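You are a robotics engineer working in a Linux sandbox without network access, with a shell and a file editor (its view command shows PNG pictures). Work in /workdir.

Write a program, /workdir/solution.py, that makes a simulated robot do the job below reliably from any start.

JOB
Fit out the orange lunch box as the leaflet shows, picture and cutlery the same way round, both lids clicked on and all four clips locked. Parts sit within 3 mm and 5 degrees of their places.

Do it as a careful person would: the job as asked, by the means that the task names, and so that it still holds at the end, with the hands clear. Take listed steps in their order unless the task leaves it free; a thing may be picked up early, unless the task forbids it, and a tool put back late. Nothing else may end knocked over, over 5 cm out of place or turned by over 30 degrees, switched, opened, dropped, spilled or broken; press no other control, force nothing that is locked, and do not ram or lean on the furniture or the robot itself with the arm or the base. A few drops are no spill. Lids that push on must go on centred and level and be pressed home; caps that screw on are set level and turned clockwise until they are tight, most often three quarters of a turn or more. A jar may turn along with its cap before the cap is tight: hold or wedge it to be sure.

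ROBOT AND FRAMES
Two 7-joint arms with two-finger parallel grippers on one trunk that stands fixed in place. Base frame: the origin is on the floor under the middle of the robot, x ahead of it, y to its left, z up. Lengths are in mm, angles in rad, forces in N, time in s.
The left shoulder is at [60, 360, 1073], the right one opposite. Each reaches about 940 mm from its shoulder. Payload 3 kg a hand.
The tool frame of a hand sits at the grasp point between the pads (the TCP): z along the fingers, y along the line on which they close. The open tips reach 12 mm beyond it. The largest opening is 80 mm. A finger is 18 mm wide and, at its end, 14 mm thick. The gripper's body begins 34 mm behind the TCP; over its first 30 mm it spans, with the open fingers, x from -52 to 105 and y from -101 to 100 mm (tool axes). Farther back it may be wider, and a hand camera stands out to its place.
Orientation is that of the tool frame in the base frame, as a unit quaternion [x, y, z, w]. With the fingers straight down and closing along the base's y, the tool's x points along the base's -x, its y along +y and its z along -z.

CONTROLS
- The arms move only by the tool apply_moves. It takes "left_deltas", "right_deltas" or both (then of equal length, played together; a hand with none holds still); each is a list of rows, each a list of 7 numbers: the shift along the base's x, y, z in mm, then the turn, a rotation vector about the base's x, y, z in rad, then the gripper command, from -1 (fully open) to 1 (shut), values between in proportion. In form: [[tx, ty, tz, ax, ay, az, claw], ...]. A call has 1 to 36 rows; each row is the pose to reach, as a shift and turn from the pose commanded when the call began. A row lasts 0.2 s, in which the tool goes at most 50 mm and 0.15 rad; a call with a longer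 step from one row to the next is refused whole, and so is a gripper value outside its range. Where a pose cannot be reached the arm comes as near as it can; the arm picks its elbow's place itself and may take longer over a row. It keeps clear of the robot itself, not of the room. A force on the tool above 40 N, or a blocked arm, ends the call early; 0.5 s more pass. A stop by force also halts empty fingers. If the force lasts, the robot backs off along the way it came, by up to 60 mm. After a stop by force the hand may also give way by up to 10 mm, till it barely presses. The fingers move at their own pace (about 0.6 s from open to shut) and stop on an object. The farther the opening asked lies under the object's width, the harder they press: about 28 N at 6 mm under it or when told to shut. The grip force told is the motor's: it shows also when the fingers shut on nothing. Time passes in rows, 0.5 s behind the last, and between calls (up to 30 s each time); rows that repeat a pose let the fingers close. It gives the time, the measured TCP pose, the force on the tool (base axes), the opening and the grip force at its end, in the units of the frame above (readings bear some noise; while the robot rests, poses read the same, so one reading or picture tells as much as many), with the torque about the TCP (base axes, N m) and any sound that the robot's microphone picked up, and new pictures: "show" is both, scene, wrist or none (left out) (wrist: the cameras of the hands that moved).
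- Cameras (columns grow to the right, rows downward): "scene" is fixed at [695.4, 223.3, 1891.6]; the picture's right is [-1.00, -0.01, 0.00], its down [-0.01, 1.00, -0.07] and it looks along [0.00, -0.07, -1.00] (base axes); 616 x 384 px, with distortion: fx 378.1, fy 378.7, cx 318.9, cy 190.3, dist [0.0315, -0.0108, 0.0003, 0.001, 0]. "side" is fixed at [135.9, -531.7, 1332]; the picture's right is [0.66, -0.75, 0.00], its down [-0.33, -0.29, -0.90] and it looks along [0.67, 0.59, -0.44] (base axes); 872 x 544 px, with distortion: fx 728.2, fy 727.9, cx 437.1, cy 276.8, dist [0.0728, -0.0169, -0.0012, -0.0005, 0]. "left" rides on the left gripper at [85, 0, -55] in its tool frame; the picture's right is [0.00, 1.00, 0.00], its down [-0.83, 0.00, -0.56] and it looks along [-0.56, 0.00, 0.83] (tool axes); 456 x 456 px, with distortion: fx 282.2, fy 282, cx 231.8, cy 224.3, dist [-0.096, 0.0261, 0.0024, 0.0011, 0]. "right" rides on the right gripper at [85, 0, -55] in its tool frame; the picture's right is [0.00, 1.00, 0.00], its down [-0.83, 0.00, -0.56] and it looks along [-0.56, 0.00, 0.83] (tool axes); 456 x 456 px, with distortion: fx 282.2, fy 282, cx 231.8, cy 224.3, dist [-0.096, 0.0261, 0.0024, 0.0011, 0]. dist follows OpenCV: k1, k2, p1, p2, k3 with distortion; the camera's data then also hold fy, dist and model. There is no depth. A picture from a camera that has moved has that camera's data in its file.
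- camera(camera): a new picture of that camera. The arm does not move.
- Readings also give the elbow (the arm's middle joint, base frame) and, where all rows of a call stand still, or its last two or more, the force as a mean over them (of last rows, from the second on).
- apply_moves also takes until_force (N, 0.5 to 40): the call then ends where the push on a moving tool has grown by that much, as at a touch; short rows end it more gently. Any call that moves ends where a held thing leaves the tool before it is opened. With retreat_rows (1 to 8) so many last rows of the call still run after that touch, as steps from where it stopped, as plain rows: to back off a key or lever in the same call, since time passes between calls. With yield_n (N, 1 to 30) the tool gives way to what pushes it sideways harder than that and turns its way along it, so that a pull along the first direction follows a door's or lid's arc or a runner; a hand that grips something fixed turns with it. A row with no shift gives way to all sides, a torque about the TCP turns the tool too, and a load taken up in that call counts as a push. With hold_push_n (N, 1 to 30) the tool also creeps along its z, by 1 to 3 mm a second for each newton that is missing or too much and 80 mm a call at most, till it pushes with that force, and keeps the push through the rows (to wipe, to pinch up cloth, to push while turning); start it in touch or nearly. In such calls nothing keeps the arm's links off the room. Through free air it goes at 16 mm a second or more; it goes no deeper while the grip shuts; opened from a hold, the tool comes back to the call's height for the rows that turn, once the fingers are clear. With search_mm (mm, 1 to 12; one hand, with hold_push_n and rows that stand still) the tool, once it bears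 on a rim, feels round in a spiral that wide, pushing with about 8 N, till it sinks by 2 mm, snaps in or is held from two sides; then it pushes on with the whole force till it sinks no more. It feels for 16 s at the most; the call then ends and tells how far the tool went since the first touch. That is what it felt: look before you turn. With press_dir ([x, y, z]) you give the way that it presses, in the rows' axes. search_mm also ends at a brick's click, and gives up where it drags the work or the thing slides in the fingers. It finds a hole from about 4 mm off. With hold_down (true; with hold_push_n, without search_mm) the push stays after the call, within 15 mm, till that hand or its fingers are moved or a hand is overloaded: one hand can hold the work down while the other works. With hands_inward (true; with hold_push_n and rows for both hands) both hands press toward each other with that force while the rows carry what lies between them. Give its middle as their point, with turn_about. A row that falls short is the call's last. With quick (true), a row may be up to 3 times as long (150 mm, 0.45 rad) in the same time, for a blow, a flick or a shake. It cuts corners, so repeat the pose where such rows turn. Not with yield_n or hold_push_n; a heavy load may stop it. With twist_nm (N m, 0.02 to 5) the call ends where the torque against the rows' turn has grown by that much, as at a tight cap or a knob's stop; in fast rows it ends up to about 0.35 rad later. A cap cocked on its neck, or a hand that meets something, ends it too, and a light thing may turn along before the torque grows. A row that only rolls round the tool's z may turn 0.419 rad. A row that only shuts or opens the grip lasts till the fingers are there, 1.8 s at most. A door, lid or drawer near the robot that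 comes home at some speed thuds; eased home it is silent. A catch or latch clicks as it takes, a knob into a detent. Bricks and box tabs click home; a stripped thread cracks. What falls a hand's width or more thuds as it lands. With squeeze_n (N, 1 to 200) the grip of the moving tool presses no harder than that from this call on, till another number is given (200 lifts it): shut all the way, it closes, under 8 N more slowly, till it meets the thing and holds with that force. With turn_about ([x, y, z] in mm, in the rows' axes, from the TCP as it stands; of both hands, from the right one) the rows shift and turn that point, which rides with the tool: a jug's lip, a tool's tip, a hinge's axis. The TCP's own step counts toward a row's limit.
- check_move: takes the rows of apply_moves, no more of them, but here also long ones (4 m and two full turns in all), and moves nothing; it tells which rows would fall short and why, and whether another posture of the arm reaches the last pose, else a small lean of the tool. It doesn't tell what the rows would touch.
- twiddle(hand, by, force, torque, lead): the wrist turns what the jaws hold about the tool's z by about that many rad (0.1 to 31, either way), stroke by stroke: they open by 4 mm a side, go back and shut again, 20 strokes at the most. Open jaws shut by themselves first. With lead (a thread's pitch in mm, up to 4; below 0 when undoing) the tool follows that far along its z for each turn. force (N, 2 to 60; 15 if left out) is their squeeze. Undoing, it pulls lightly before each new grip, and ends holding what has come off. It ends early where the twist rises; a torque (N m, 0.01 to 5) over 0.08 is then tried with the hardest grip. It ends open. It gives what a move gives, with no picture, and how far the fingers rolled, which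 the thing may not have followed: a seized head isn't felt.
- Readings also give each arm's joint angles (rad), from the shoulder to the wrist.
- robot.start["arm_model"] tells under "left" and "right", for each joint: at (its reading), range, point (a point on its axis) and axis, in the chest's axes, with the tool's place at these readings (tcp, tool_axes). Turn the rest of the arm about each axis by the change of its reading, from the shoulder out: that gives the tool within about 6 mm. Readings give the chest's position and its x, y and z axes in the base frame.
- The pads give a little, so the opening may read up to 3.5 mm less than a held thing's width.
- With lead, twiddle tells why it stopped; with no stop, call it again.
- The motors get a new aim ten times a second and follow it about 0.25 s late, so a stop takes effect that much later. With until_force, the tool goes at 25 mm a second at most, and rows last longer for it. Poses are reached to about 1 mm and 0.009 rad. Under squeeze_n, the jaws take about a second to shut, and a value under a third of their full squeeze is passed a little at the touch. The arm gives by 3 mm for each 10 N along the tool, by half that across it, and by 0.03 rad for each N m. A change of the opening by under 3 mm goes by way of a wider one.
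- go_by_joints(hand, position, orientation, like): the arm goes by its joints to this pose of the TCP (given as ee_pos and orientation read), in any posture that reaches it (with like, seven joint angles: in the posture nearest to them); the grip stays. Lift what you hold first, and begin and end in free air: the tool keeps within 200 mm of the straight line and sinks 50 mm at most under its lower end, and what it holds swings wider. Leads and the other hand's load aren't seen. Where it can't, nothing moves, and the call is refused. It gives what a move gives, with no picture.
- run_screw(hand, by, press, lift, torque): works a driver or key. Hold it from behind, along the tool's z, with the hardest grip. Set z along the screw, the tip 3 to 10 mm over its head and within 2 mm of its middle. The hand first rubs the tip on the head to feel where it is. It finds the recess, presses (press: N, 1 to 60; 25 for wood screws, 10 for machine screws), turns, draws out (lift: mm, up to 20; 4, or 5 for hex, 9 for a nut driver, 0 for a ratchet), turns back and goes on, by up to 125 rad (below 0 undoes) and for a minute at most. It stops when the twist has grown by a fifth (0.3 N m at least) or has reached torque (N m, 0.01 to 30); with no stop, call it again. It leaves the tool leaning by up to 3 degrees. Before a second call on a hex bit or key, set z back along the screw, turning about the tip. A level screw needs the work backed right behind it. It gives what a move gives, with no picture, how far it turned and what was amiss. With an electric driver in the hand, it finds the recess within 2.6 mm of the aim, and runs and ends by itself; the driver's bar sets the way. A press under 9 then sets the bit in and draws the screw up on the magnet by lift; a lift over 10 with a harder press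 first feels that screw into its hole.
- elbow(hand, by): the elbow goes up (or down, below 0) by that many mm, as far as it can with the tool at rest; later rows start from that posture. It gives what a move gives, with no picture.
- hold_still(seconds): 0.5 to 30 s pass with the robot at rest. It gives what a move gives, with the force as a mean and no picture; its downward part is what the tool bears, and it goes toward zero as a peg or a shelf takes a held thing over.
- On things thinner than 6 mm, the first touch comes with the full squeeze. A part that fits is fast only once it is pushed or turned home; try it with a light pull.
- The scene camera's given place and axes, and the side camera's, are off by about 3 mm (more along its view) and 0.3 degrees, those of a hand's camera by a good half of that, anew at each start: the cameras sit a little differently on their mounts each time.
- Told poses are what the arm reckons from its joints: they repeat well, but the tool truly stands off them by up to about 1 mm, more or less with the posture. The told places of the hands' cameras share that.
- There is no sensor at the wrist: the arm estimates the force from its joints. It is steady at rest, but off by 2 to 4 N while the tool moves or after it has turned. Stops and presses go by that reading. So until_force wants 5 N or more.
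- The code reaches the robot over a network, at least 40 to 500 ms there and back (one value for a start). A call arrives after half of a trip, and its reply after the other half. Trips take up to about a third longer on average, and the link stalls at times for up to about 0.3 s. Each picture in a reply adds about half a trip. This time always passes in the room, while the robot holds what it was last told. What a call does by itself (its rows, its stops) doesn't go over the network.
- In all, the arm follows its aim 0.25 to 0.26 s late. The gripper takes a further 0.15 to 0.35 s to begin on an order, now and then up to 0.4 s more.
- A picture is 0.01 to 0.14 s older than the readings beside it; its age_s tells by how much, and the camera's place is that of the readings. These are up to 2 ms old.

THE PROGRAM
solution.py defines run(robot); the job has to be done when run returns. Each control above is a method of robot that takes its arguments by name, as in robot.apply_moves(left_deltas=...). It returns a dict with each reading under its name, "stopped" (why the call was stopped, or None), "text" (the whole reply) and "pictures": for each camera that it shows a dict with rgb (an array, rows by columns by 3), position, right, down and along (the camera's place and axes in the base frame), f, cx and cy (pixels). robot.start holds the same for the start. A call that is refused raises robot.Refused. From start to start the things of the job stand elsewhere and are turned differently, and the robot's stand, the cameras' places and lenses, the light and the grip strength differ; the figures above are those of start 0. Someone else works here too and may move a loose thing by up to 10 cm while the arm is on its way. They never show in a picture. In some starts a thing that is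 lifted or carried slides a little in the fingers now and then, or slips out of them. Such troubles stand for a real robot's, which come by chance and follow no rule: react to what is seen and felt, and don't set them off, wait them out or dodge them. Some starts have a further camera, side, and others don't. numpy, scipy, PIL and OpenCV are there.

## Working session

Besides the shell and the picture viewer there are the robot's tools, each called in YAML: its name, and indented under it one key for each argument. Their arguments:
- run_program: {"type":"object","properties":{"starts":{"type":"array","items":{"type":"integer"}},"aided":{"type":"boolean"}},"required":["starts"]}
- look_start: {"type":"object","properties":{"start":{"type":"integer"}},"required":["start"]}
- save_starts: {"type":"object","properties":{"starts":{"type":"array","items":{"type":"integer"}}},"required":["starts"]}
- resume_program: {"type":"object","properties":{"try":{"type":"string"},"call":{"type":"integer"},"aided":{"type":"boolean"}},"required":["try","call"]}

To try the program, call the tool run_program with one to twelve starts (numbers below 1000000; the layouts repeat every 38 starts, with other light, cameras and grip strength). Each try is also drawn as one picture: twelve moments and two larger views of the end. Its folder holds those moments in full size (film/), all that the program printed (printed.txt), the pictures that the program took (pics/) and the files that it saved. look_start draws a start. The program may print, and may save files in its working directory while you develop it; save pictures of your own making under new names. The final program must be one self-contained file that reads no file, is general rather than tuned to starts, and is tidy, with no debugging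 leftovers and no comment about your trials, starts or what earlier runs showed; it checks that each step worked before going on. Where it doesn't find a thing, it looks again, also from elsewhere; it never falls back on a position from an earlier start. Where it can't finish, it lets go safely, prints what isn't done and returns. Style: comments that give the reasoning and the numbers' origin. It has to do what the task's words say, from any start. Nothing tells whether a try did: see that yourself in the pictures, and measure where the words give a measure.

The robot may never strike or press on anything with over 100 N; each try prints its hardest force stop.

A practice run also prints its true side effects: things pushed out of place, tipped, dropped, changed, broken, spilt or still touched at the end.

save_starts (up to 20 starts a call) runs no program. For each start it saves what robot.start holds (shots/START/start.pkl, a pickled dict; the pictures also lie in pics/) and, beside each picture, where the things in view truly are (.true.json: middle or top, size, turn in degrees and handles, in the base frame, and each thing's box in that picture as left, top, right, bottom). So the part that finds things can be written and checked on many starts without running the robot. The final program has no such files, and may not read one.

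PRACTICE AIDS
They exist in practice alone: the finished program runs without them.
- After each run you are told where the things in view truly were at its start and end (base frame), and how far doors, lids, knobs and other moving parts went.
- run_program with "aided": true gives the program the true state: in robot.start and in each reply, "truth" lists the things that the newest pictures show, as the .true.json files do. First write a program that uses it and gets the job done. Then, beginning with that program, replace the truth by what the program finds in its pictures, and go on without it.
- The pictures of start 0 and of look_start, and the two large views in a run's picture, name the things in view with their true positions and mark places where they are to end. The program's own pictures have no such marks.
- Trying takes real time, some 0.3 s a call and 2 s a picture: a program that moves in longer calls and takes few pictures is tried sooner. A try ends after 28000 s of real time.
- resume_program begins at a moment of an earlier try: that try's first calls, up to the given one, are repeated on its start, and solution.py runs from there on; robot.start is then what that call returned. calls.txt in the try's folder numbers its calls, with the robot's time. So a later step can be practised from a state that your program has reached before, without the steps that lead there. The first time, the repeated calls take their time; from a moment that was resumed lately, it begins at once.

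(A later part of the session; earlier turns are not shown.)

```bash
cd /workdir/dev && wc -l head.py p0_geo.py dbg.py p1_parts.py p2_vis.py p3_arm.py p4_bench.py p5_job.py && cat head.py p0_geo.py dbg.py p1_parts.py
```

```text
    2 head.py
   92 p0_geo.py
   39 dbg.py
  244 p1_parts.py
  217 p2_vis.py
  174 p3_arm.py
  197 p4_bench.py
  555 p5_job.py
 1520 total
"""Fit out the orange lunch box as its leaflet shows."""

import itertools
import re
from collections import Counter
from dataclasses import dataclass, field, replace

import cv2
import numpy as np
from scipy.ndimage import gaussian_filter1d
from scipy.spatial.transform import Rotation


class Trouble(Exception):
    """A step did not go as planned; the caller looks again and retries."""


# ------------------------------------------------------------------ geometry
# Poses are 4 x 4 matrices. Lengths are in mm and angles in degrees.

def pose(x=0.0, y=0.0, z=0.0, yaw=0.0, pitch=0.0, roll=0.0):
    result = np.eye(4)
    result[:3, :3] = Rotation.from_euler("ZYX", [yaw, pitch, roll], degrees=True).as_matrix()
    result[:3, 3] = x, y, z
    return result


def from_vector(vector):
    """The pose for a shift and a rotation vector."""
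    result = np.eye(4)
    result[:3, :3] = Rotation.from_rotvec(np.radians(vector[3:])).as_matrix()
    result[:3, 3] = vector[:3]
    return result


def to_vector(frame):
    return np.r_[frame[:3, 3], np.degrees(Rotation.from_matrix(frame[:3, :3]).as_rotvec())]


def relative(frame, other):
    """The pose of other as seen from frame."""
    return np.linalg.solve(frame, other)


def apart(a, b):
    """Distance and angle between two poses."""
    vector = to_vector(relative(a, b))
    return np.linalg.norm(vector[:3]), np.linalg.norm(vector[3:])


def placed(frame, points):
    return np.asarray(points, float) @ frame[:3, :3].T + frame[:3, 3]


def raised(frame, by):
    return pose(z=by) @ frame


def lean(frame):
    """Angle of a frame's z axis from the upright."""
    return np.degrees(np.arccos(np.clip(frame[2, 2], -1, 1)))


def yaw_of(frame):
    return np.degrees(np.arctan2(frame[1, 0] - frame[0, 1], frame[0, 0] + frame[1, 1]))


def tilt_of(frame):
    """The level rotation vector that is left of an orientation without its yaw."""
    return to_vector(frame @ pose(yaw=-yaw_of(frame)))[3:5]


def rolled_about_x(frame):
    """How far a frame has rolled about its own x axis from the nearest to upright that it can be."""
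    return np.degrees(np.arctan2(frame[2, 1], frame[2, 2]))


def rolled_about_y(frame):
    return rolled_about_x(frame @ pose(yaw=90))


def wrapped(angle, period=360):
    return (angle + period / 2) % period - period / 2


DOWN = pose(pitch=180)


def hand(x=0.0, y=0.0, z=0.0, yaw=0.0, pitch=0.0, roll=0.0):
    """A tool pose with the fingers down. At yaw 0 they close along y, with the
    camera on the -x side; pitch then swings the tips away from the camera."""
    return pose(x, y, z, yaw, -pitch, roll) @ DOWN


import pickle
LOG=open('log.txt','w'); ORIGIN=np.zeros(3)
np.set_printoptions(suppress=True,precision=1,linewidth=200)
def log(*a): print(*a,file=LOG,flush=True)
def trace(arm,target):
    L=arm.reply;h=arm.name
    known=('left_','right_','chest','t:','pictures')
    extra=[l[:150] for l in L['text'].split('\n') if not l.startswith(known) and 'joints allow' not in l and 'so far' not in l and not l.endswith('can: row 1')]
    y,t=yaw_of(arm.pose@DOWN),tilt_of(arm.pose@DOWN); w=arm.wrist(arm.pose)-arm.shoulder; e=np.array(L[h+"_elbow"])-arm.shoulder; dev=(w[0]*e[1]-w[1]*e[0])/np.hypot(*w[:2])
    log('   ',L['t'],h[0],arm.pose[:3,3]-ORIGIN,'e%d'%dev,'yaw %.1f'%y,t,'err',(arm.pose-target)[:3,3],'F',*L[h+'_ft_force'],'w',L[h+'_grip_width'],L[h+'_gripper_force'],*extra)
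SHOTS=[]
def shot(arm,r):
    SHOTS.append((arm.name,arm.pose,arm.width,list(arm.camera_errors),ORIGIN.copy())); pickle.dump(SHOTS,open('shots.pkl','wb'))
    T=r.get('truth') or []; T=T['things'] if isinstance(T,dict) else T
    keep={'lunch box divider':'div','pickle tub':'tub','pickle tub lid':'tlid','small fork':'fork','small spoon':'spoon','balloon lunch box lid':'lid','orange lunch box':'box'}
    log('  LOOK',len(SHOTS)-1,*['| %s %d %d %d y%d t%d'%(keep[t['name']],*t['centre'],t['yaw']+90,t.get('tilt',0)) for t in T if t['name'] in keep])
DROPS={}
def hook(job):
    """Practice only: let go of a part somewhere on its way, to try out the recovery."""
    if not DROPS: return
    rng=np.random.default_rng(int(abs(sum(job.robot.start['pictures']['scene']['position']))*1000))
    todo={n for n,p in DROPS.items() if n not in('tries','skip') and rng.random()<p}; log('DROPS',todo)
    full=job.to_do; last=max([i for i,p in enumerate(PARTS) if p.name in todo],default=0)
    N=DROPS.get('tries',4); over=set(); do=job.do
    job.to_do=lambda: [s for s in full() if s in PARTS[:last+1] and s not in over and s.name not in DROPS.get('skip',())]
    def limited(step):
        if job.tries[step]>N: over.add(step); print('GAVE UP',step.name); log('GAVE UP')
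        else: do(step)
    job.do=limited
    globals()['TRIES']=N+1
    for arm in job.arms:
        def cruise(route,step,arm=arm,real=arm.cruise):
            h=job.held
            if h and h.part.name in todo:
                todo.remove(h.part.name); rows=arm.path([arm.aim,*route],10)
                real([rows[rng.integers(len(rows))]],step)
                arm.fingers(h.grip.enter); arm.fingers(h.grip.hold); raise Trouble('TEST DROP')
            real(route,step)
        arm.cruise=cruise
# --------------------------------------------------------------------- parts
# Each part's frame has its origin in the middle of its underside and, once the
# part is in place, the box's axes: x across the box, y toward the cutlery end.
# Sizes are measured on the parts; places come from the leaflet's drawings.

def ring(half_x, half_y, radius, z):
    """Points round a level rectangle with rounded corners."""
    angles = np.radians([quarter + a for quarter in range(0, 360, 90) for a in np.linspace(0.1, 89.9, 7)])
    ways = np.c_[np.cos(angles), np.sin(angles)]
    return np.c_[np.sign(ways) * [half_x - radius, half_y - radius] + ways * radius, np.full(len(ways), z)]


def solid(*sections, y=0.0):
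    """A convex body, as the points of its level sections."""
    return np.vstack([ring(*section) for section in sections]) + [0, y, 0]


def block(x, y, z, frame=np.eye(4)):
    """A cuboid with these spans, as the pose of its middle and its half sizes."""
    spans = np.array([x, y, z], float)
    return frame @ pose(*spans.mean(axis=1)), np.ptp(spans, axis=1) / 2


def corners(cuboid):
    frame, half = cuboid
    return placed(frame, half * list(itertools.product((-1, 1), repeat=3)))


def both_ways(x, y, z):
    return [block(x, y, z), block(x, y, z, pose(yaw=180))]


@dataclass(eq=False, repr=False)
class Grip:
    tool: np.ndarray     # the tool's pose in the part's frame
    width: float         # what the opening reads when the part is held
    enter: float         # the opening on the way in
    leave: float         # the opening to let go
    hold: float = 0.0    # the opening asked for while holding
    butt: float = 0.0    # the fingers come down this far off and then slide up against the part
    cost: float = 0.0
    play: float = 2.0    # how far the opening may read off the width
    hang: np.ndarray = None   # the part's pose in the tool frame once it is lifted
    release: np.ndarray = field(default_factory=pose)   # its pose over a spot where it is set down

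    def __post_init__(self):
        if self.hang is None:
            self.hang = np.linalg.inv(self.tool)

    def empty(self, width):
        """Whether the fingers have gone as far as they were told."""
        return abs(width - self.hold) < min(2, abs(self.width - self.hold) / 2)

    def sound(self, width):
        return abs(width - self.width) < self.play and not self.empty(width)


@dataclass(eq=False, repr=False)
class Part:
    name: str
    colour: str
    solids: list                # what the cameras see of it
    blocks: list                # what the hands must avoid
    symmetric: bool = True      # whether half a turn makes no difference
    goal: np.ndarray = None     # its place in the box
    holder: tuple = None        # the work board's support for it, if it has one
    entry: float = 0.0          # from this height over its place it may touch something
    guided: float = 1.8         # from this height down it drops home by itself
    grips: tuple = ()           # grips that fit into the box
    spare_grips: tuple = ()     # grips that only serve to bring it nearer
    sharp: object = None        # (points, eye) -> which points of its outline to trust
    marks: tuple = ()           # coloured spots that tell which way round it lies
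    falls: tuple = ()           # attitudes far from level in which it may land
    rescue: object = None       # pose -> the spare grips for when it has fallen

    @property
    def sides(self):
        return np.ptp(np.vstack(self.solids), axis=0)

    def turns(self, frame):
        return [frame, frame @ pose(yaw=180)] if self.symmetric else [frame]


TIPS = 12                     # the fingertips reach this far beyond the TCP
SLANTS = range(-50, 51, 10)   # a slanted hand reaches up to 90 mm farther than an upright one


def outside_grips(length, width, heights):
    """Grips across a small part. The higher ones keep the tips off a step beside it."""
    return tuple(
        Grip(pose(yaw=yaw) @ hand(x=shift, z=z + 0.02 * abs(pitch), pitch=pitch), size - 1,
             min(size + 14, 80), min(size + 8, 80),
             cost=abs(pitch) / 15 + abs(shift) / 10 + (size == length) + (z - heights[0]) / 2)
        for size, yaws, shifts in ((width, (0, 180), (0, 10, -10, 20, -20)), (length, (90, -90), (0, 9, -9)))
        for yaw in yaws for shift in shifts for pitch in SLANTS for z in heights)


def wall_grips(length, width, z):
    """Pinches on a tub's wall. If the hand leans outward too, the tub tips up as the fingers shut."""
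    walls = [pose(yaw=yaw) @ pose(shift, size / 2, z)
             for size, yaws, shifts in ((width, (0, 180), (0, 14, -14)), (length, (90, -90), [0]))
             for yaw in yaws for shift in shifts]
    tools = [(hand(yaw=yaw, pitch=pitch), abs(pitch) / 15) for yaw in (0, 180) for pitch in SLANTS]
    return tuple(
        Grip(wall @ pose(roll=-out) @ tool, 1.5, 22, 14, cost=3 + cost + out / 8,
             hang=np.linalg.inv(wall @ pose(roll=-4) @ tool))   # the wall itself leans by 4 degrees
        for wall in walls for tool, cost in tools for out in (4, 12, 20))


def fallen_divider_grips(frame):
    """The box narrows downward, so the divider can't lie flat in it, only lean. Where it lies flat, it is
    taken by its long edges and laid in. Where it leans, a wide pinch over its top edge rights it."""
    roll = rolled_about_x(frame)
    _, top_y, top_z = placed(pose(roll=roll), (0, 0, 44))
    for x, yaw, pitch in itertools.product((0, 15, -15, 32, -32), (0, 180), (0, 8, -8)):
        cost = abs(x) / 10 + abs(pitch) / 8
        if abs(roll) < 65:
            for deep in (14, 10):
                run = deep * np.tan(np.radians(roll))
                tool = pose(roll=-roll) @ hand(x, top_y + run / 2, top_z - deep + TIPS, yaw, pitch)
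                yield Grip(tool, 2.2, abs(run) + 10, 14, cost=cost - deep / 4, release=DIVIDER.goal,
                           hang=np.linalg.inv(hand(x, 0, top_z - deep + TIPS, yaw, pitch)))
        else:
            tool = pose(roll=-roll) @ hand(x, top_y / 2, min(top_z, 0) + TIPS - 1, yaw, pitch)
            laid = pose(0, -27, 34, 180 * (roll > 0), roll=roll) @ pose(z=-44)   # its top edge by the guides
            yield Grip(tool, abs(top_y), 54, 50, cost=cost, play=4, release=laid)


def fallen_handle_grips(frame):
    """Upright pinches anywhere along a handle. They leave a rolled piece as it is or turn it on
    edge; the hand then leans by 20 degrees as it lets go, so that the piece settles face up."""
    roll = rolled_about_y(frame)
    held = roll if abs(roll) < 45 else np.copysign(90, roll)
    left = held - np.clip(held, -20, 20)
    release = pose(z=12 * abs(np.sin(np.radians(left))), pitch=left)   # the head reaches 12 mm to each side
    for y, yaw, pitch, back in itertools.product((16, 4, 28, -6, 38), (90, -90), SLANTS, (8, 11)):
        tool = hand(y=y, yaw=yaw, pitch=pitch) @ pose(z=-back)
        yield Grip(pose(z=2, pitch=-roll) @ tool, 7, 16, 30, play=4.5, release=release,
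                   cost=abs(y - 10) / 15 + abs(pitch) / 15 + back / 3, hang=relative(tool, pose(pitch=held) @ pose(z=-2)))


BOX = Part(
    "orange box", "orange", symmetric=False, goal=pose(),
    sharp=lambda points, eye: points[:, 2] < 45,   # the flange; highlights blur the rim above it
    solids=[solid((62.4, 101.3, 29.5, 42.3), (62.4, 101.3, 29.5, 44.2), (56.3, 95.3, 23.4, 50)),
            solid((49, 88, 17, 0), (56, 95, 23, 42))],
    blocks=[block((-50, 50), (-89, 89), (0, 3)),
            *both_ways((53.8, 62.5), (-95, 95), (25, 50)), *both_ways((49, 54), (-89, 89), (0, 25)),
            *both_ways((-56, 56), (92.8, 101.5), (25, 50)), *both_ways((-50, 50), (88, 93), (0, 25))])
CRADLES = [block((x - 9, x + 9), (y - 2, y + 2), (3, 20)) for x in (-20, 20) for y in (8, 31.5, 72.5)]
BOX.blocks += CRADLES

# In the shade the divider's faces are as grey as the board; its top edge is always bright.
DIVIDER = Part(
    "divider", "white", goal=pose(0, -18, 3), holder=(-5, -160, 0), entry=40, guided=15,
    solids=[solid((48.7, 1.4, 0.1, 43.7))],
    sharp=lambda points, eye: points[:, 0] * np.sign(eye[0]) < 47.4,   # the near end runs on down the end face
    blocks=[block((-51, 51), (-1.5, 1.5), (0, 44))],
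    grips=tuple(Grip(hand(z=39, yaw=yaw, pitch=pitch), 2.2, 20, 14, cost=abs(pitch) / 8, release=pose(0, -50, 3))
                for yaw in (0, 180) for pitch in (0, 8, -8, 16, -16)),
    falls=(pose(roll=55), pose(roll=90)), rescue=fallen_divider_grips)

# The box leaves no room for a finger beside the tub, so the fingers spread inside it.
TUB = Part(
    "tub", "green", goal=pose(0, -54, 3), entry=52, guided=6,
    solids=[solid((36.6, 25.6, 12.4, 31.7), (34.4, 23.4, 10.4, 0))],
    blocks=[block((-36.5, 36.5), (-19, 19), (0, 32)), block((-30, 30), (-25.5, 25.5), (0, 32))],
    grips=tuple(Grip(hand(z=31, yaw=yaw), width, width - 12, width - 10, hold=width + 8, cost=cost)
                for yaw, width, cost in ((0, 18.2, 0), (180, 18.2, 0), (90, 40.8, 1), (-90, 40.8, 1))),
    spare_grips=outside_grips(73, 51, [28]) + wall_grips(72, 50, 28))

# Held by its ends and by its top 4 mm only: the fingers thicken upward, and any
# deeper they would wedge inside the box's rim, which is 107.6 wide.
TUB_LID = Part(
    "tub lid", "yellow", goal=pose(0, -54, 32.6), entry=20,
    solids=[solid((37.8, 26.8, 13.8, 3.5), (37.8, 26.8, 13.8, 11.3))],
    blocks=[block((-38, 38), (-20, 20), (3, 12)), block((-31, 31), (-27, 27), (3, 12))],
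    grips=tuple(Grip(hand(z=20.5, yaw=yaw), 75, 80, 80, cost=4) for yaw in (90, -90)),
    spare_grips=outside_grips(76, 54, [15, 17, 19]), marks=(("yellow", (0, 0, 11.5)),))

# Between the two cradles, and shallow, so that the fingers' flare stays over the rim.
# The higher grip is for a piece that lies flat on the board.
HANDLE_GRIPS = tuple(Grip(hand(y=16, z=z, yaw=yaw), 8.8, 18, 12.5, cost=cost)
                     for z, cost in ((10, 0), (13, 2)) for yaw in (90, -90))
HANDLE = solid((5, 30, 1.5, 3), y=15)   # its top; the sides are in the shade until it is lifted
CUTLERY_BLOCKS = [block((-5, 5), (-15, 45), (0, 4)), block((-12, 12), (-45, -15), (0, 5))]
CUTLERY_FALLS = pose(pitch=60), pose(pitch=-60), pose(roll=50), pose(roll=-50)

FORK = Part(
    "fork", "blue", symmetric=False, goal=pose(-20, 36, 20), holder=(-80, -285, 12), entry=14, guided=3,
    sharp=lambda points, eye: points[:, 1] > -40,   # the tines fade out before they end
    solids=[HANDLE, np.array([[side * x, y, 2] for side in (1, -1) for x, y in ((5, -12), (10.5, -21.3), (9.6, -45))])],
    blocks=CUTLERY_BLOCKS, grips=HANDLE_GRIPS, falls=CUTLERY_FALLS, rescue=fallen_handle_grips)

SPOON = Part(
    "spoon", "white", symmetric=False, goal=pose(20, 36, 20), holder=(-38, -285, 12), entry=14, guided=3,
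    solids=[HANDLE, ring(1, 1, 1, 5) * [12.2, 16.3, 1] + [0, -29, 0]],
    blocks=CUTLERY_BLOCKS, grips=HANDLE_GRIPS, falls=(*CUTLERY_FALLS, pose(pitch=180)), rescue=fallen_handle_grips)

# The lid is too wide for the jaws, so they take an end clip by its two ends. The
# fingers' sides butt against the lid's skirt, or the hinge would fold; it droops
# by 3 degrees. What the cameras follow is the picture inside the red frame.
LID = Part(
    "box lid", "not red", symmetric=False, goal=pose(0, 0, 46), holder=(-10, 250, 25), entry=18,
    solids=[solid((53.1, 92.1, 20, 8.4))],
    blocks=[block((-63, 63), (-102, 102), (0, 10)),
            *both_ways((63, 86), (-53, 53), (4, 17)), *both_ways((-27, 27), (102, 125), (4, 17))],
    grips=tuple(Grip(pose(yaw=yaw) @ hand(y=111, z=10.5, yaw=-90), 54.2, 62, 64, butt=3,
                     hang=relative(hand(y=111, z=10.5, yaw=-90, pitch=3), pose(yaw=yaw))) for yaw in (0, 180)),
    marks=(("green", (17, -26, 8.4)), ("red", (21.5, 61, 8.4))))

# The clips' hinges on the lid, each with its x pointing outward, in the leaflet's order.
CLIPS = {name: pose(yaw=yaw) @ pose(out, 0, 7.5) for name, yaw, out in (
    ("near clip", 180, 64.5), ("far clip", 0, 64.5), ("right clip", -90, 103.5), ("left clip", 90, 103.5))}
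OPEN_CLIP = [[(x, y, 1 + 0.36 * x) for x in (10, 14) for y in range(-20, 21, 5)]]   # it rises by 20 degrees
CLIP_LIP = 6   # a shut clip's lip stands this far outside its hinge

# In the box the parts' sides mirror its orange; only their tops stand out.
SEEN_IN_BOX = {TUB: replace(TUB, sharp=lambda points, eye: points[:, 2] > 28),
               TUB_LID: replace(TUB_LID, colour="light", solids=[solid((37.6, 26.6, 13.6, 11.5))])}
SEEN_IN_HAND = {part: replace(part, solids=[solid((5, 30, 1.5, 0), (5, 30, 1.5, 3.6), y=15), part.solids[1]])
                for part in (FORK, SPOON)} | {TUB: SEEN_IN_BOX[TUB]}
SEEN_FALLEN = SEEN_IN_HAND | {DIVIDER: replace(
    DIVIDER, sharp=None, solids=[solid((45, 1.4, 0.1, 0), (50.5, 1.4, 0.1, 41), (48.7, 1.4, 0.1, 43.7))])}

LIDS = TUB_LID, LID
CONTENTS = DIVIDER, TUB, TUB_LID, FORK, SPOON
PARTS = *CONTENTS, LID   # in the leaflet's order

# The workplace, from the box's spot on the work board.
FURNITURE = [
    block((-127, 700), (-1500, 1500), (-200, -9)),              # bench
    block((-125, 85), (-380, 380), (-100, 0)),                  # work board
    block((-25, 15), (-168, -152), (0, 12)),                    # the divider's stand
    *(block((-90, -28), (y - 2, y + 2), (0, top))               # cutlery rests
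      for y, top in ((-248.5, 18), (-289.5, 18), (-313, 12))),
    block((-55, 35), (170, 330), (0, 30)),                      # the lid's block
    block((-6, 200), (-202, 230), (0, 315), pose(98, 0, -9, pitch=30)),   # leaflet, with 6 mm to spare
    block((-86, 300), (-1300, -554), (-9, 1200)),               # shelf rack, with 6 mm to spare
    block((185, 700), (-1500, -345), (-9, 15)),                 # flat things behind the board
    block((235, 700), (-345, 1500), (-9, 15)),
    block((300, 700), (-1500, 1500), (-9, 300))]                # tall things along the wall
```

```bash
cd /workdir/dev && cat p2_vis.py
```

```text
# -------------------------------------------------------------------- vision

CAMERA_AT = np.array([85.0, 0.0, -55.0])   # a hand camera's nominal place in the tool frame

# Per colour: the hue, how far it may stray, and the least saturation. The bench
# and the wooden rests share the box's hue, but stay under its saturation.
COLOURS = {"red": (3, 14, 0.35), "orange": (29, 16, 0.55), "yellow": (54, 14, 0.45),
           "green": (115, 40, 0.25), "blue": (214, 20, 0.3)}


def ramp(value, low, high):
    return np.clip((value - low) / (high - low), 0, 1)


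def sample(image, pixels):
    """The image's values at an array of pixels, rows by columns by 2."""
    return cv2.remap(image, pixels.astype(np.float32), None, cv2.INTER_LINEAR, borderMode=cv2.BORDER_REPLICATE)


def finger_solids(width):
    """The fingers in the tool frame: pads 18 wide and 14 thick, on arms that flare outward."""
    def section(z, half_x, inner, outer):
        return [[x, width / 2 + y, z] for x in (-half_x, half_x) for y in (inner, outer)]
    pad = section(12, 9, 0, 14) + section(-4.5, 9, 0, 17)
    root = section(-4.5, 9, 8, 17) + section(-24, 10, 12, 26) + section(-34, 10, 10, 27)
    return [np.array(piece) * [1, side, 1] for piece in (pad, root) for side in (1, -1)]


PALM = corners(block((-17, 17), (-100, 100), (-36, -34)))   # the face of the gripper's body


class View:
    """A picture freed of lens distortion, with its camera's pose."""

    def __init__(self, picture, eye=None):
        height, width = picture["rgb"].shape[:2]
        lens = np.array([[picture["f"], 0, picture["cx"]],
                         [0, picture.get("fy", picture["f"]), picture["cy"]], [0, 0, 1]])
        border = 20   # room for what the lens has drawn inward
        self.focal, self.centre = lens.diagonal()[:2], lens[:2, 2] + border
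        source, _ = cv2.initUndistortRectifyMap(
            lens, np.array(picture.get("dist", [0] * 5), float), None,
            lens + [[0, 0, border], [0, 0, border], [0, 0, 0]],
            (width + 2 * border, height + 2 * border), cv2.CV_32FC2)
        self.rgb = sample(np.asarray(picture["rgb"], np.float32) / 255, source)
        self.hidden = ((source < 2) | (source > [width - 3, height - 3])).any(axis=2).astype(np.uint8)
        self.eye = np.array(picture["position"] if eye is None else eye, float)
        self.axes = np.array([picture["right"], picture["down"], picture["along"]], float)
        self.scores = {}

    def project(self, points):
        local = (points - self.eye) @ self.axes.T
        return local[..., :2] / np.maximum(local[..., 2:], 5) * self.focal + self.centre

    def on_level(self, pixel, z):
        """The point at height z that a pixel shows."""
        ray = np.r_[(pixel - self.centre) / self.focal, 1] @ self.axes
        return self.eye + ray * (z - self.eye[2]) / min(ray[2], -0.05)

    def scale(self, point):
        """Pixels per mm at a point."""
        return self.focal[0] / max((point - self.eye) @ self.axes[2], 30)

    def cover(self, solids, frame, grow=0):
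        """The mask of the pixels that these bodies would fill."""
        mask = np.zeros_like(self.hidden)
        for points in solids:
            hull = cv2.convexHull(np.int32(np.round(self.project(placed(frame, points)))))
            cv2.fillConvexPoly(mask, hull, 1)
            if grow:
                cv2.polylines(mask, [hull], True, 1, 2 * grow)
        return mask

    def score(self, colour):
        """An image that falls by about 1 from a part of this colour to what lies behind it."""
        if colour not in self.scores:
            smooth = cv2.GaussianBlur(self.rgb, (0, 0), 0.7)
            if colour in ("white", "light"):   # only a ratio holds in any light: half as bright again
                score = np.log((smooth.min(axis=2) if colour == "white" else smooth[..., 1]) + 0.05) / np.log(1.5)
            elif colour.startswith("not "):
                score = 1 - self.score(colour[4:])
            else:
                hue, saturation, value = cv2.split(cv2.cvtColor(smooth, cv2.COLOR_RGB2HSV))
                middle, stray, least = COLOURS[colour]
                score = (ramp(np.abs(wrapped(hue - middle)), stray + 4, stray - 4)
                         * ramp(saturation, least - 0.1, least + 0.1) * ramp(value, 0.05, 0.12))
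            self.scores[colour] = score.astype(np.float32)
        return self.scores[colour]

    def along(self, starts, ends):
        """Points about 2 px apart along these lines, with the lines' normals in the picture."""
        way = self.project(ends) - self.project(starts)
        length = np.linalg.norm(way, axis=1) + 1e-9
        run = np.r_[0, np.cumsum(np.minimum(length, 600))]
        share, line = np.modf(np.interp(np.arange(1, run[-1], 2), run, np.arange(len(run))))
        line = line.astype(int)
        normals = way[:, ::-1] * [1, -1] / length[:, None]
        return starts[line] + share[:, None] * (ends - starts)[line], normals[line]

    def outline(self, part, frame):
        """Points on a part's silhouette, with its outward normals."""
        hulls = []
        for points in part.solids:
            points = placed(frame, points)
            hulls.append(points[cv2.convexHull(np.float32(self.project(points)), returnPoints=False)[:, 0]])
        points, normals = self.along(np.vstack(hulls), np.vstack([np.roll(h, -1, axis=0) for h in hulls]))
        keep = sample(self.cover(part.solids, frame), (self.project(points) + 2.5 * normals)[None])[0] == 0
        if part.sharp:
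            keep &= part.sharp(*(placed(np.linalg.inv(frame), p) for p in (points, self.eye)))
        return points[keep], normals[keep]

    def edges(self, colour, pixels, normals, reach, hidden):
        """How far along each normal the colour ends, whether it does, and whether that can be seen."""
        steps = np.arange(-reach - 2.5, reach + 2.6, 0.5)
        probes = pixels[:, None] + steps[:, None] * normals[:, None]
        score = sample(self.score(colour), probes)
        blocked = cv2.dilate(sample(hidden, probes), np.ones((1, 11)))[:, 5:-5] > 0
        # The score says which edge is the part's; the raw colours say more exactly where it lies.
        fall = np.clip(np.maximum(score[:, :-10], score[:, 2:-8]) - score[:, 10:], 0, 1) * ~blocked
        slope = np.linalg.norm(gaussian_filter1d(sample(self.rgb, probes), 1.6, axis=1, order=1), axis=2)
        peak = (slope[:, 5:-5] >= slope[:, 4:-6]) & (slope[:, 5:-5] > slope[:, 6:-4])
        merit = peak * fall * np.sqrt(slope[:, 5:-5]) * (1 - 0.4 * (steps[5:-5] / reach) ** 2)
        rows, best = np.arange(len(pixels)), merit.argmax(axis=1)
        before, at, after = (slope[rows, best + k] for k in (4, 5, 6))
        fine = np.clip((after - before) / np.maximum(2 * at - before - after, 1e-9), -1, 1) / 4
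        seen = ~blocked[:, blocked.shape[1] // 2]
        found = seen & (fall * peak > 0.25)[rows, best] & (at > 0.008)   # twice the grain's slope
        return steps[best + 5] + fine, found, seen

    def misfit(self, colour, outline, frames, reach, hidden):
        """The edges round a model at the first of these poses, and how far the others move its outline."""
        points, normals = outline(frames[0])
        local = placed(np.linalg.inv(frames[0]), points)
        pixels, *moved = [self.project(placed(frame, local)) for frame in frames]
        return *self.edges(colour, pixels, normals, reach, hidden), ((moved - pixels) * normals).sum(axis=2).T

    def sight(self, part, hidden=0):
        return self, lambda frame: self.outline(part, frame), self.hidden | hidden

    def shows_marks(self, part, frame):
        return all(sample(self.score(colour), self.project(placed(frame, [[point]])))[0, 0] > 0.3
                   for colour, point in part.marks)

    def blobs(self, colour):
        """Outlines of the patches of a colour; for white, at several levels of brightness."""
        score = self.score(colour)
        levels = np.arange(np.percentile(score, 25), score.max(), 0.4) if colour == "white" else [0.5]
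        for level in levels:
            mask = np.uint8((score > level) & (self.hidden == 0))
            for contour in cv2.findContours(mask, cv2.RETR_LIST, cv2.CHAIN_APPROX_SIMPLE)[0]:
                if cv2.contourArea(contour, oriented=True) < -40:   # holes run the other way round
                    yield contour

    def guesses(self, part, contour, level, attitude):
        """Poses that lay the part's silhouette over a patch, each with the share of overlap."""
        def middle(mask):
            moments = cv2.moments(mask, True)
            return np.array([moments["m10"], moments["m01"]]) / max(moments["m00"], 1)

        patch = cv2.drawContours(np.zeros_like(self.hidden), [contour], 0, 1, -1)
        points = placed(attitude, np.vstack(part.solids))
        height = level + attitude[2, 3] + np.ptp(points[:, 2]) / 2
        spot = self.on_level(middle(patch), height)
        for yaw in range(0, 180 if part.symmetric and lean(attitude) < 1 else 360, 10):
            frame = pose(*spot, yaw) @ pose(*-points.mean(axis=0)) @ attitude
            frame = pose(*spot - self.on_level(middle(self.cover(part.solids, frame)), height)) @ frame
            mask = self.cover(part.solids, frame) & ~self.hidden
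            if self.shows_marks(part, frame):
                yield cv2.countNonZero(mask & patch) / cv2.countNonZero(mask | patch), frame

    def contrast(self, part, frame):
        """How much more of the part's colour there is inside its silhouette than just outside."""
        inside, around = (self.cover(part.solids, frame, grow) & ~self.hidden for grow in (0, 5))
        score = self.score(part.colour)
        return cv2.mean(score, inside)[0] - cv2.mean(score, around - inside)[0] if inside.any() else 0.0

    def roughness(self, blocks, frame):
        """How much edge there is where these blocks would be seen."""
        grey = cv2.GaussianBlur(self.rgb.mean(axis=2), (0, 0), 1)
        return np.hypot(*np.gradient(grey))[self.cover(map(corners, blocks), frame, 2) > 0].mean()

    def camera_error(self, tool, width):
        """How far a hand camera sits off its nominal place, from where it sees the
        borders between the dark pads and the light fingers; None if they don't show."""
        y, top = width / 2 + 9.3, -4.1
        starts = [[9, y, top + 13], [7, y, top], [9, -y, top + 1.5], [-7, -y, top]]
        ends = [[9, y, top + 1.5], [-7, y, top], [9, -y, top + 13], [7, -y, top]]
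        sight = self, lambda frame: self.along(placed(frame, starts), placed(frame, ends)), self.hidden
        fingers, match, _ = align("not white", [sight], tool, (3, 3, 3, 0.01, 0.01, 0.01))
        return -relative(tool, fingers)[:3, 3] if match > 0.85 else None


def align(colour, sights, guess, doubt):
    """Move a model until its edges lie on the pictures' (Gauss-Newton, robust weights).

    sights: for each picture its view, the model's outline at a pose, and the mask of what is hidden.
    doubt: how far the guess may be off along and about the model's x, y and z.
    Gives the pose, the share of the visible edges that match, and the share that is visible."""
    change, doubt = np.zeros(6), np.array(doubt, float)
    first = np.clip(2 * np.r_[doubt[:2], doubt[2] / 2].max() * sights[0][0].scale(guess[:3, 3]), 4, 24)
    for reach in np.r_[np.geomspace(first, 3, 8).round(), 3]:
        frames = [guess @ from_vector(change + nudge) for nudge in np.eye(7, 6, -1) * 0.01]
        offset, found, seen, moves = map(np.concatenate, zip(*[
            view.misfit(colour, outline, frames, reach, hidden) for view, outline, hidden in sights]))
        if found.sum() < 12:
            return guess, 0.0, seen.mean()
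        rates, step = moves / 0.01, np.zeros(6)
        for width in (reach, reach / 2, reach / 4):
            # Neighbouring edge points err alike: a picture's all together count as 12 readings of 0.35 px.
            weight = found / (1 + ((offset - rates @ step) / width) ** 2) ** 2 * 100 * len(sights) / found.sum()
            step = np.linalg.solve(rates.T * weight @ rates + np.diag(doubt ** -2),
                                   rates.T * weight @ offset - change / doubt ** 2)
        change += step
    matched = found * np.exp(-((offset - rates @ step) / 2) ** 2)
    return guess @ from_vector(change), matched.sum() / seen.sum(), seen.mean()
```

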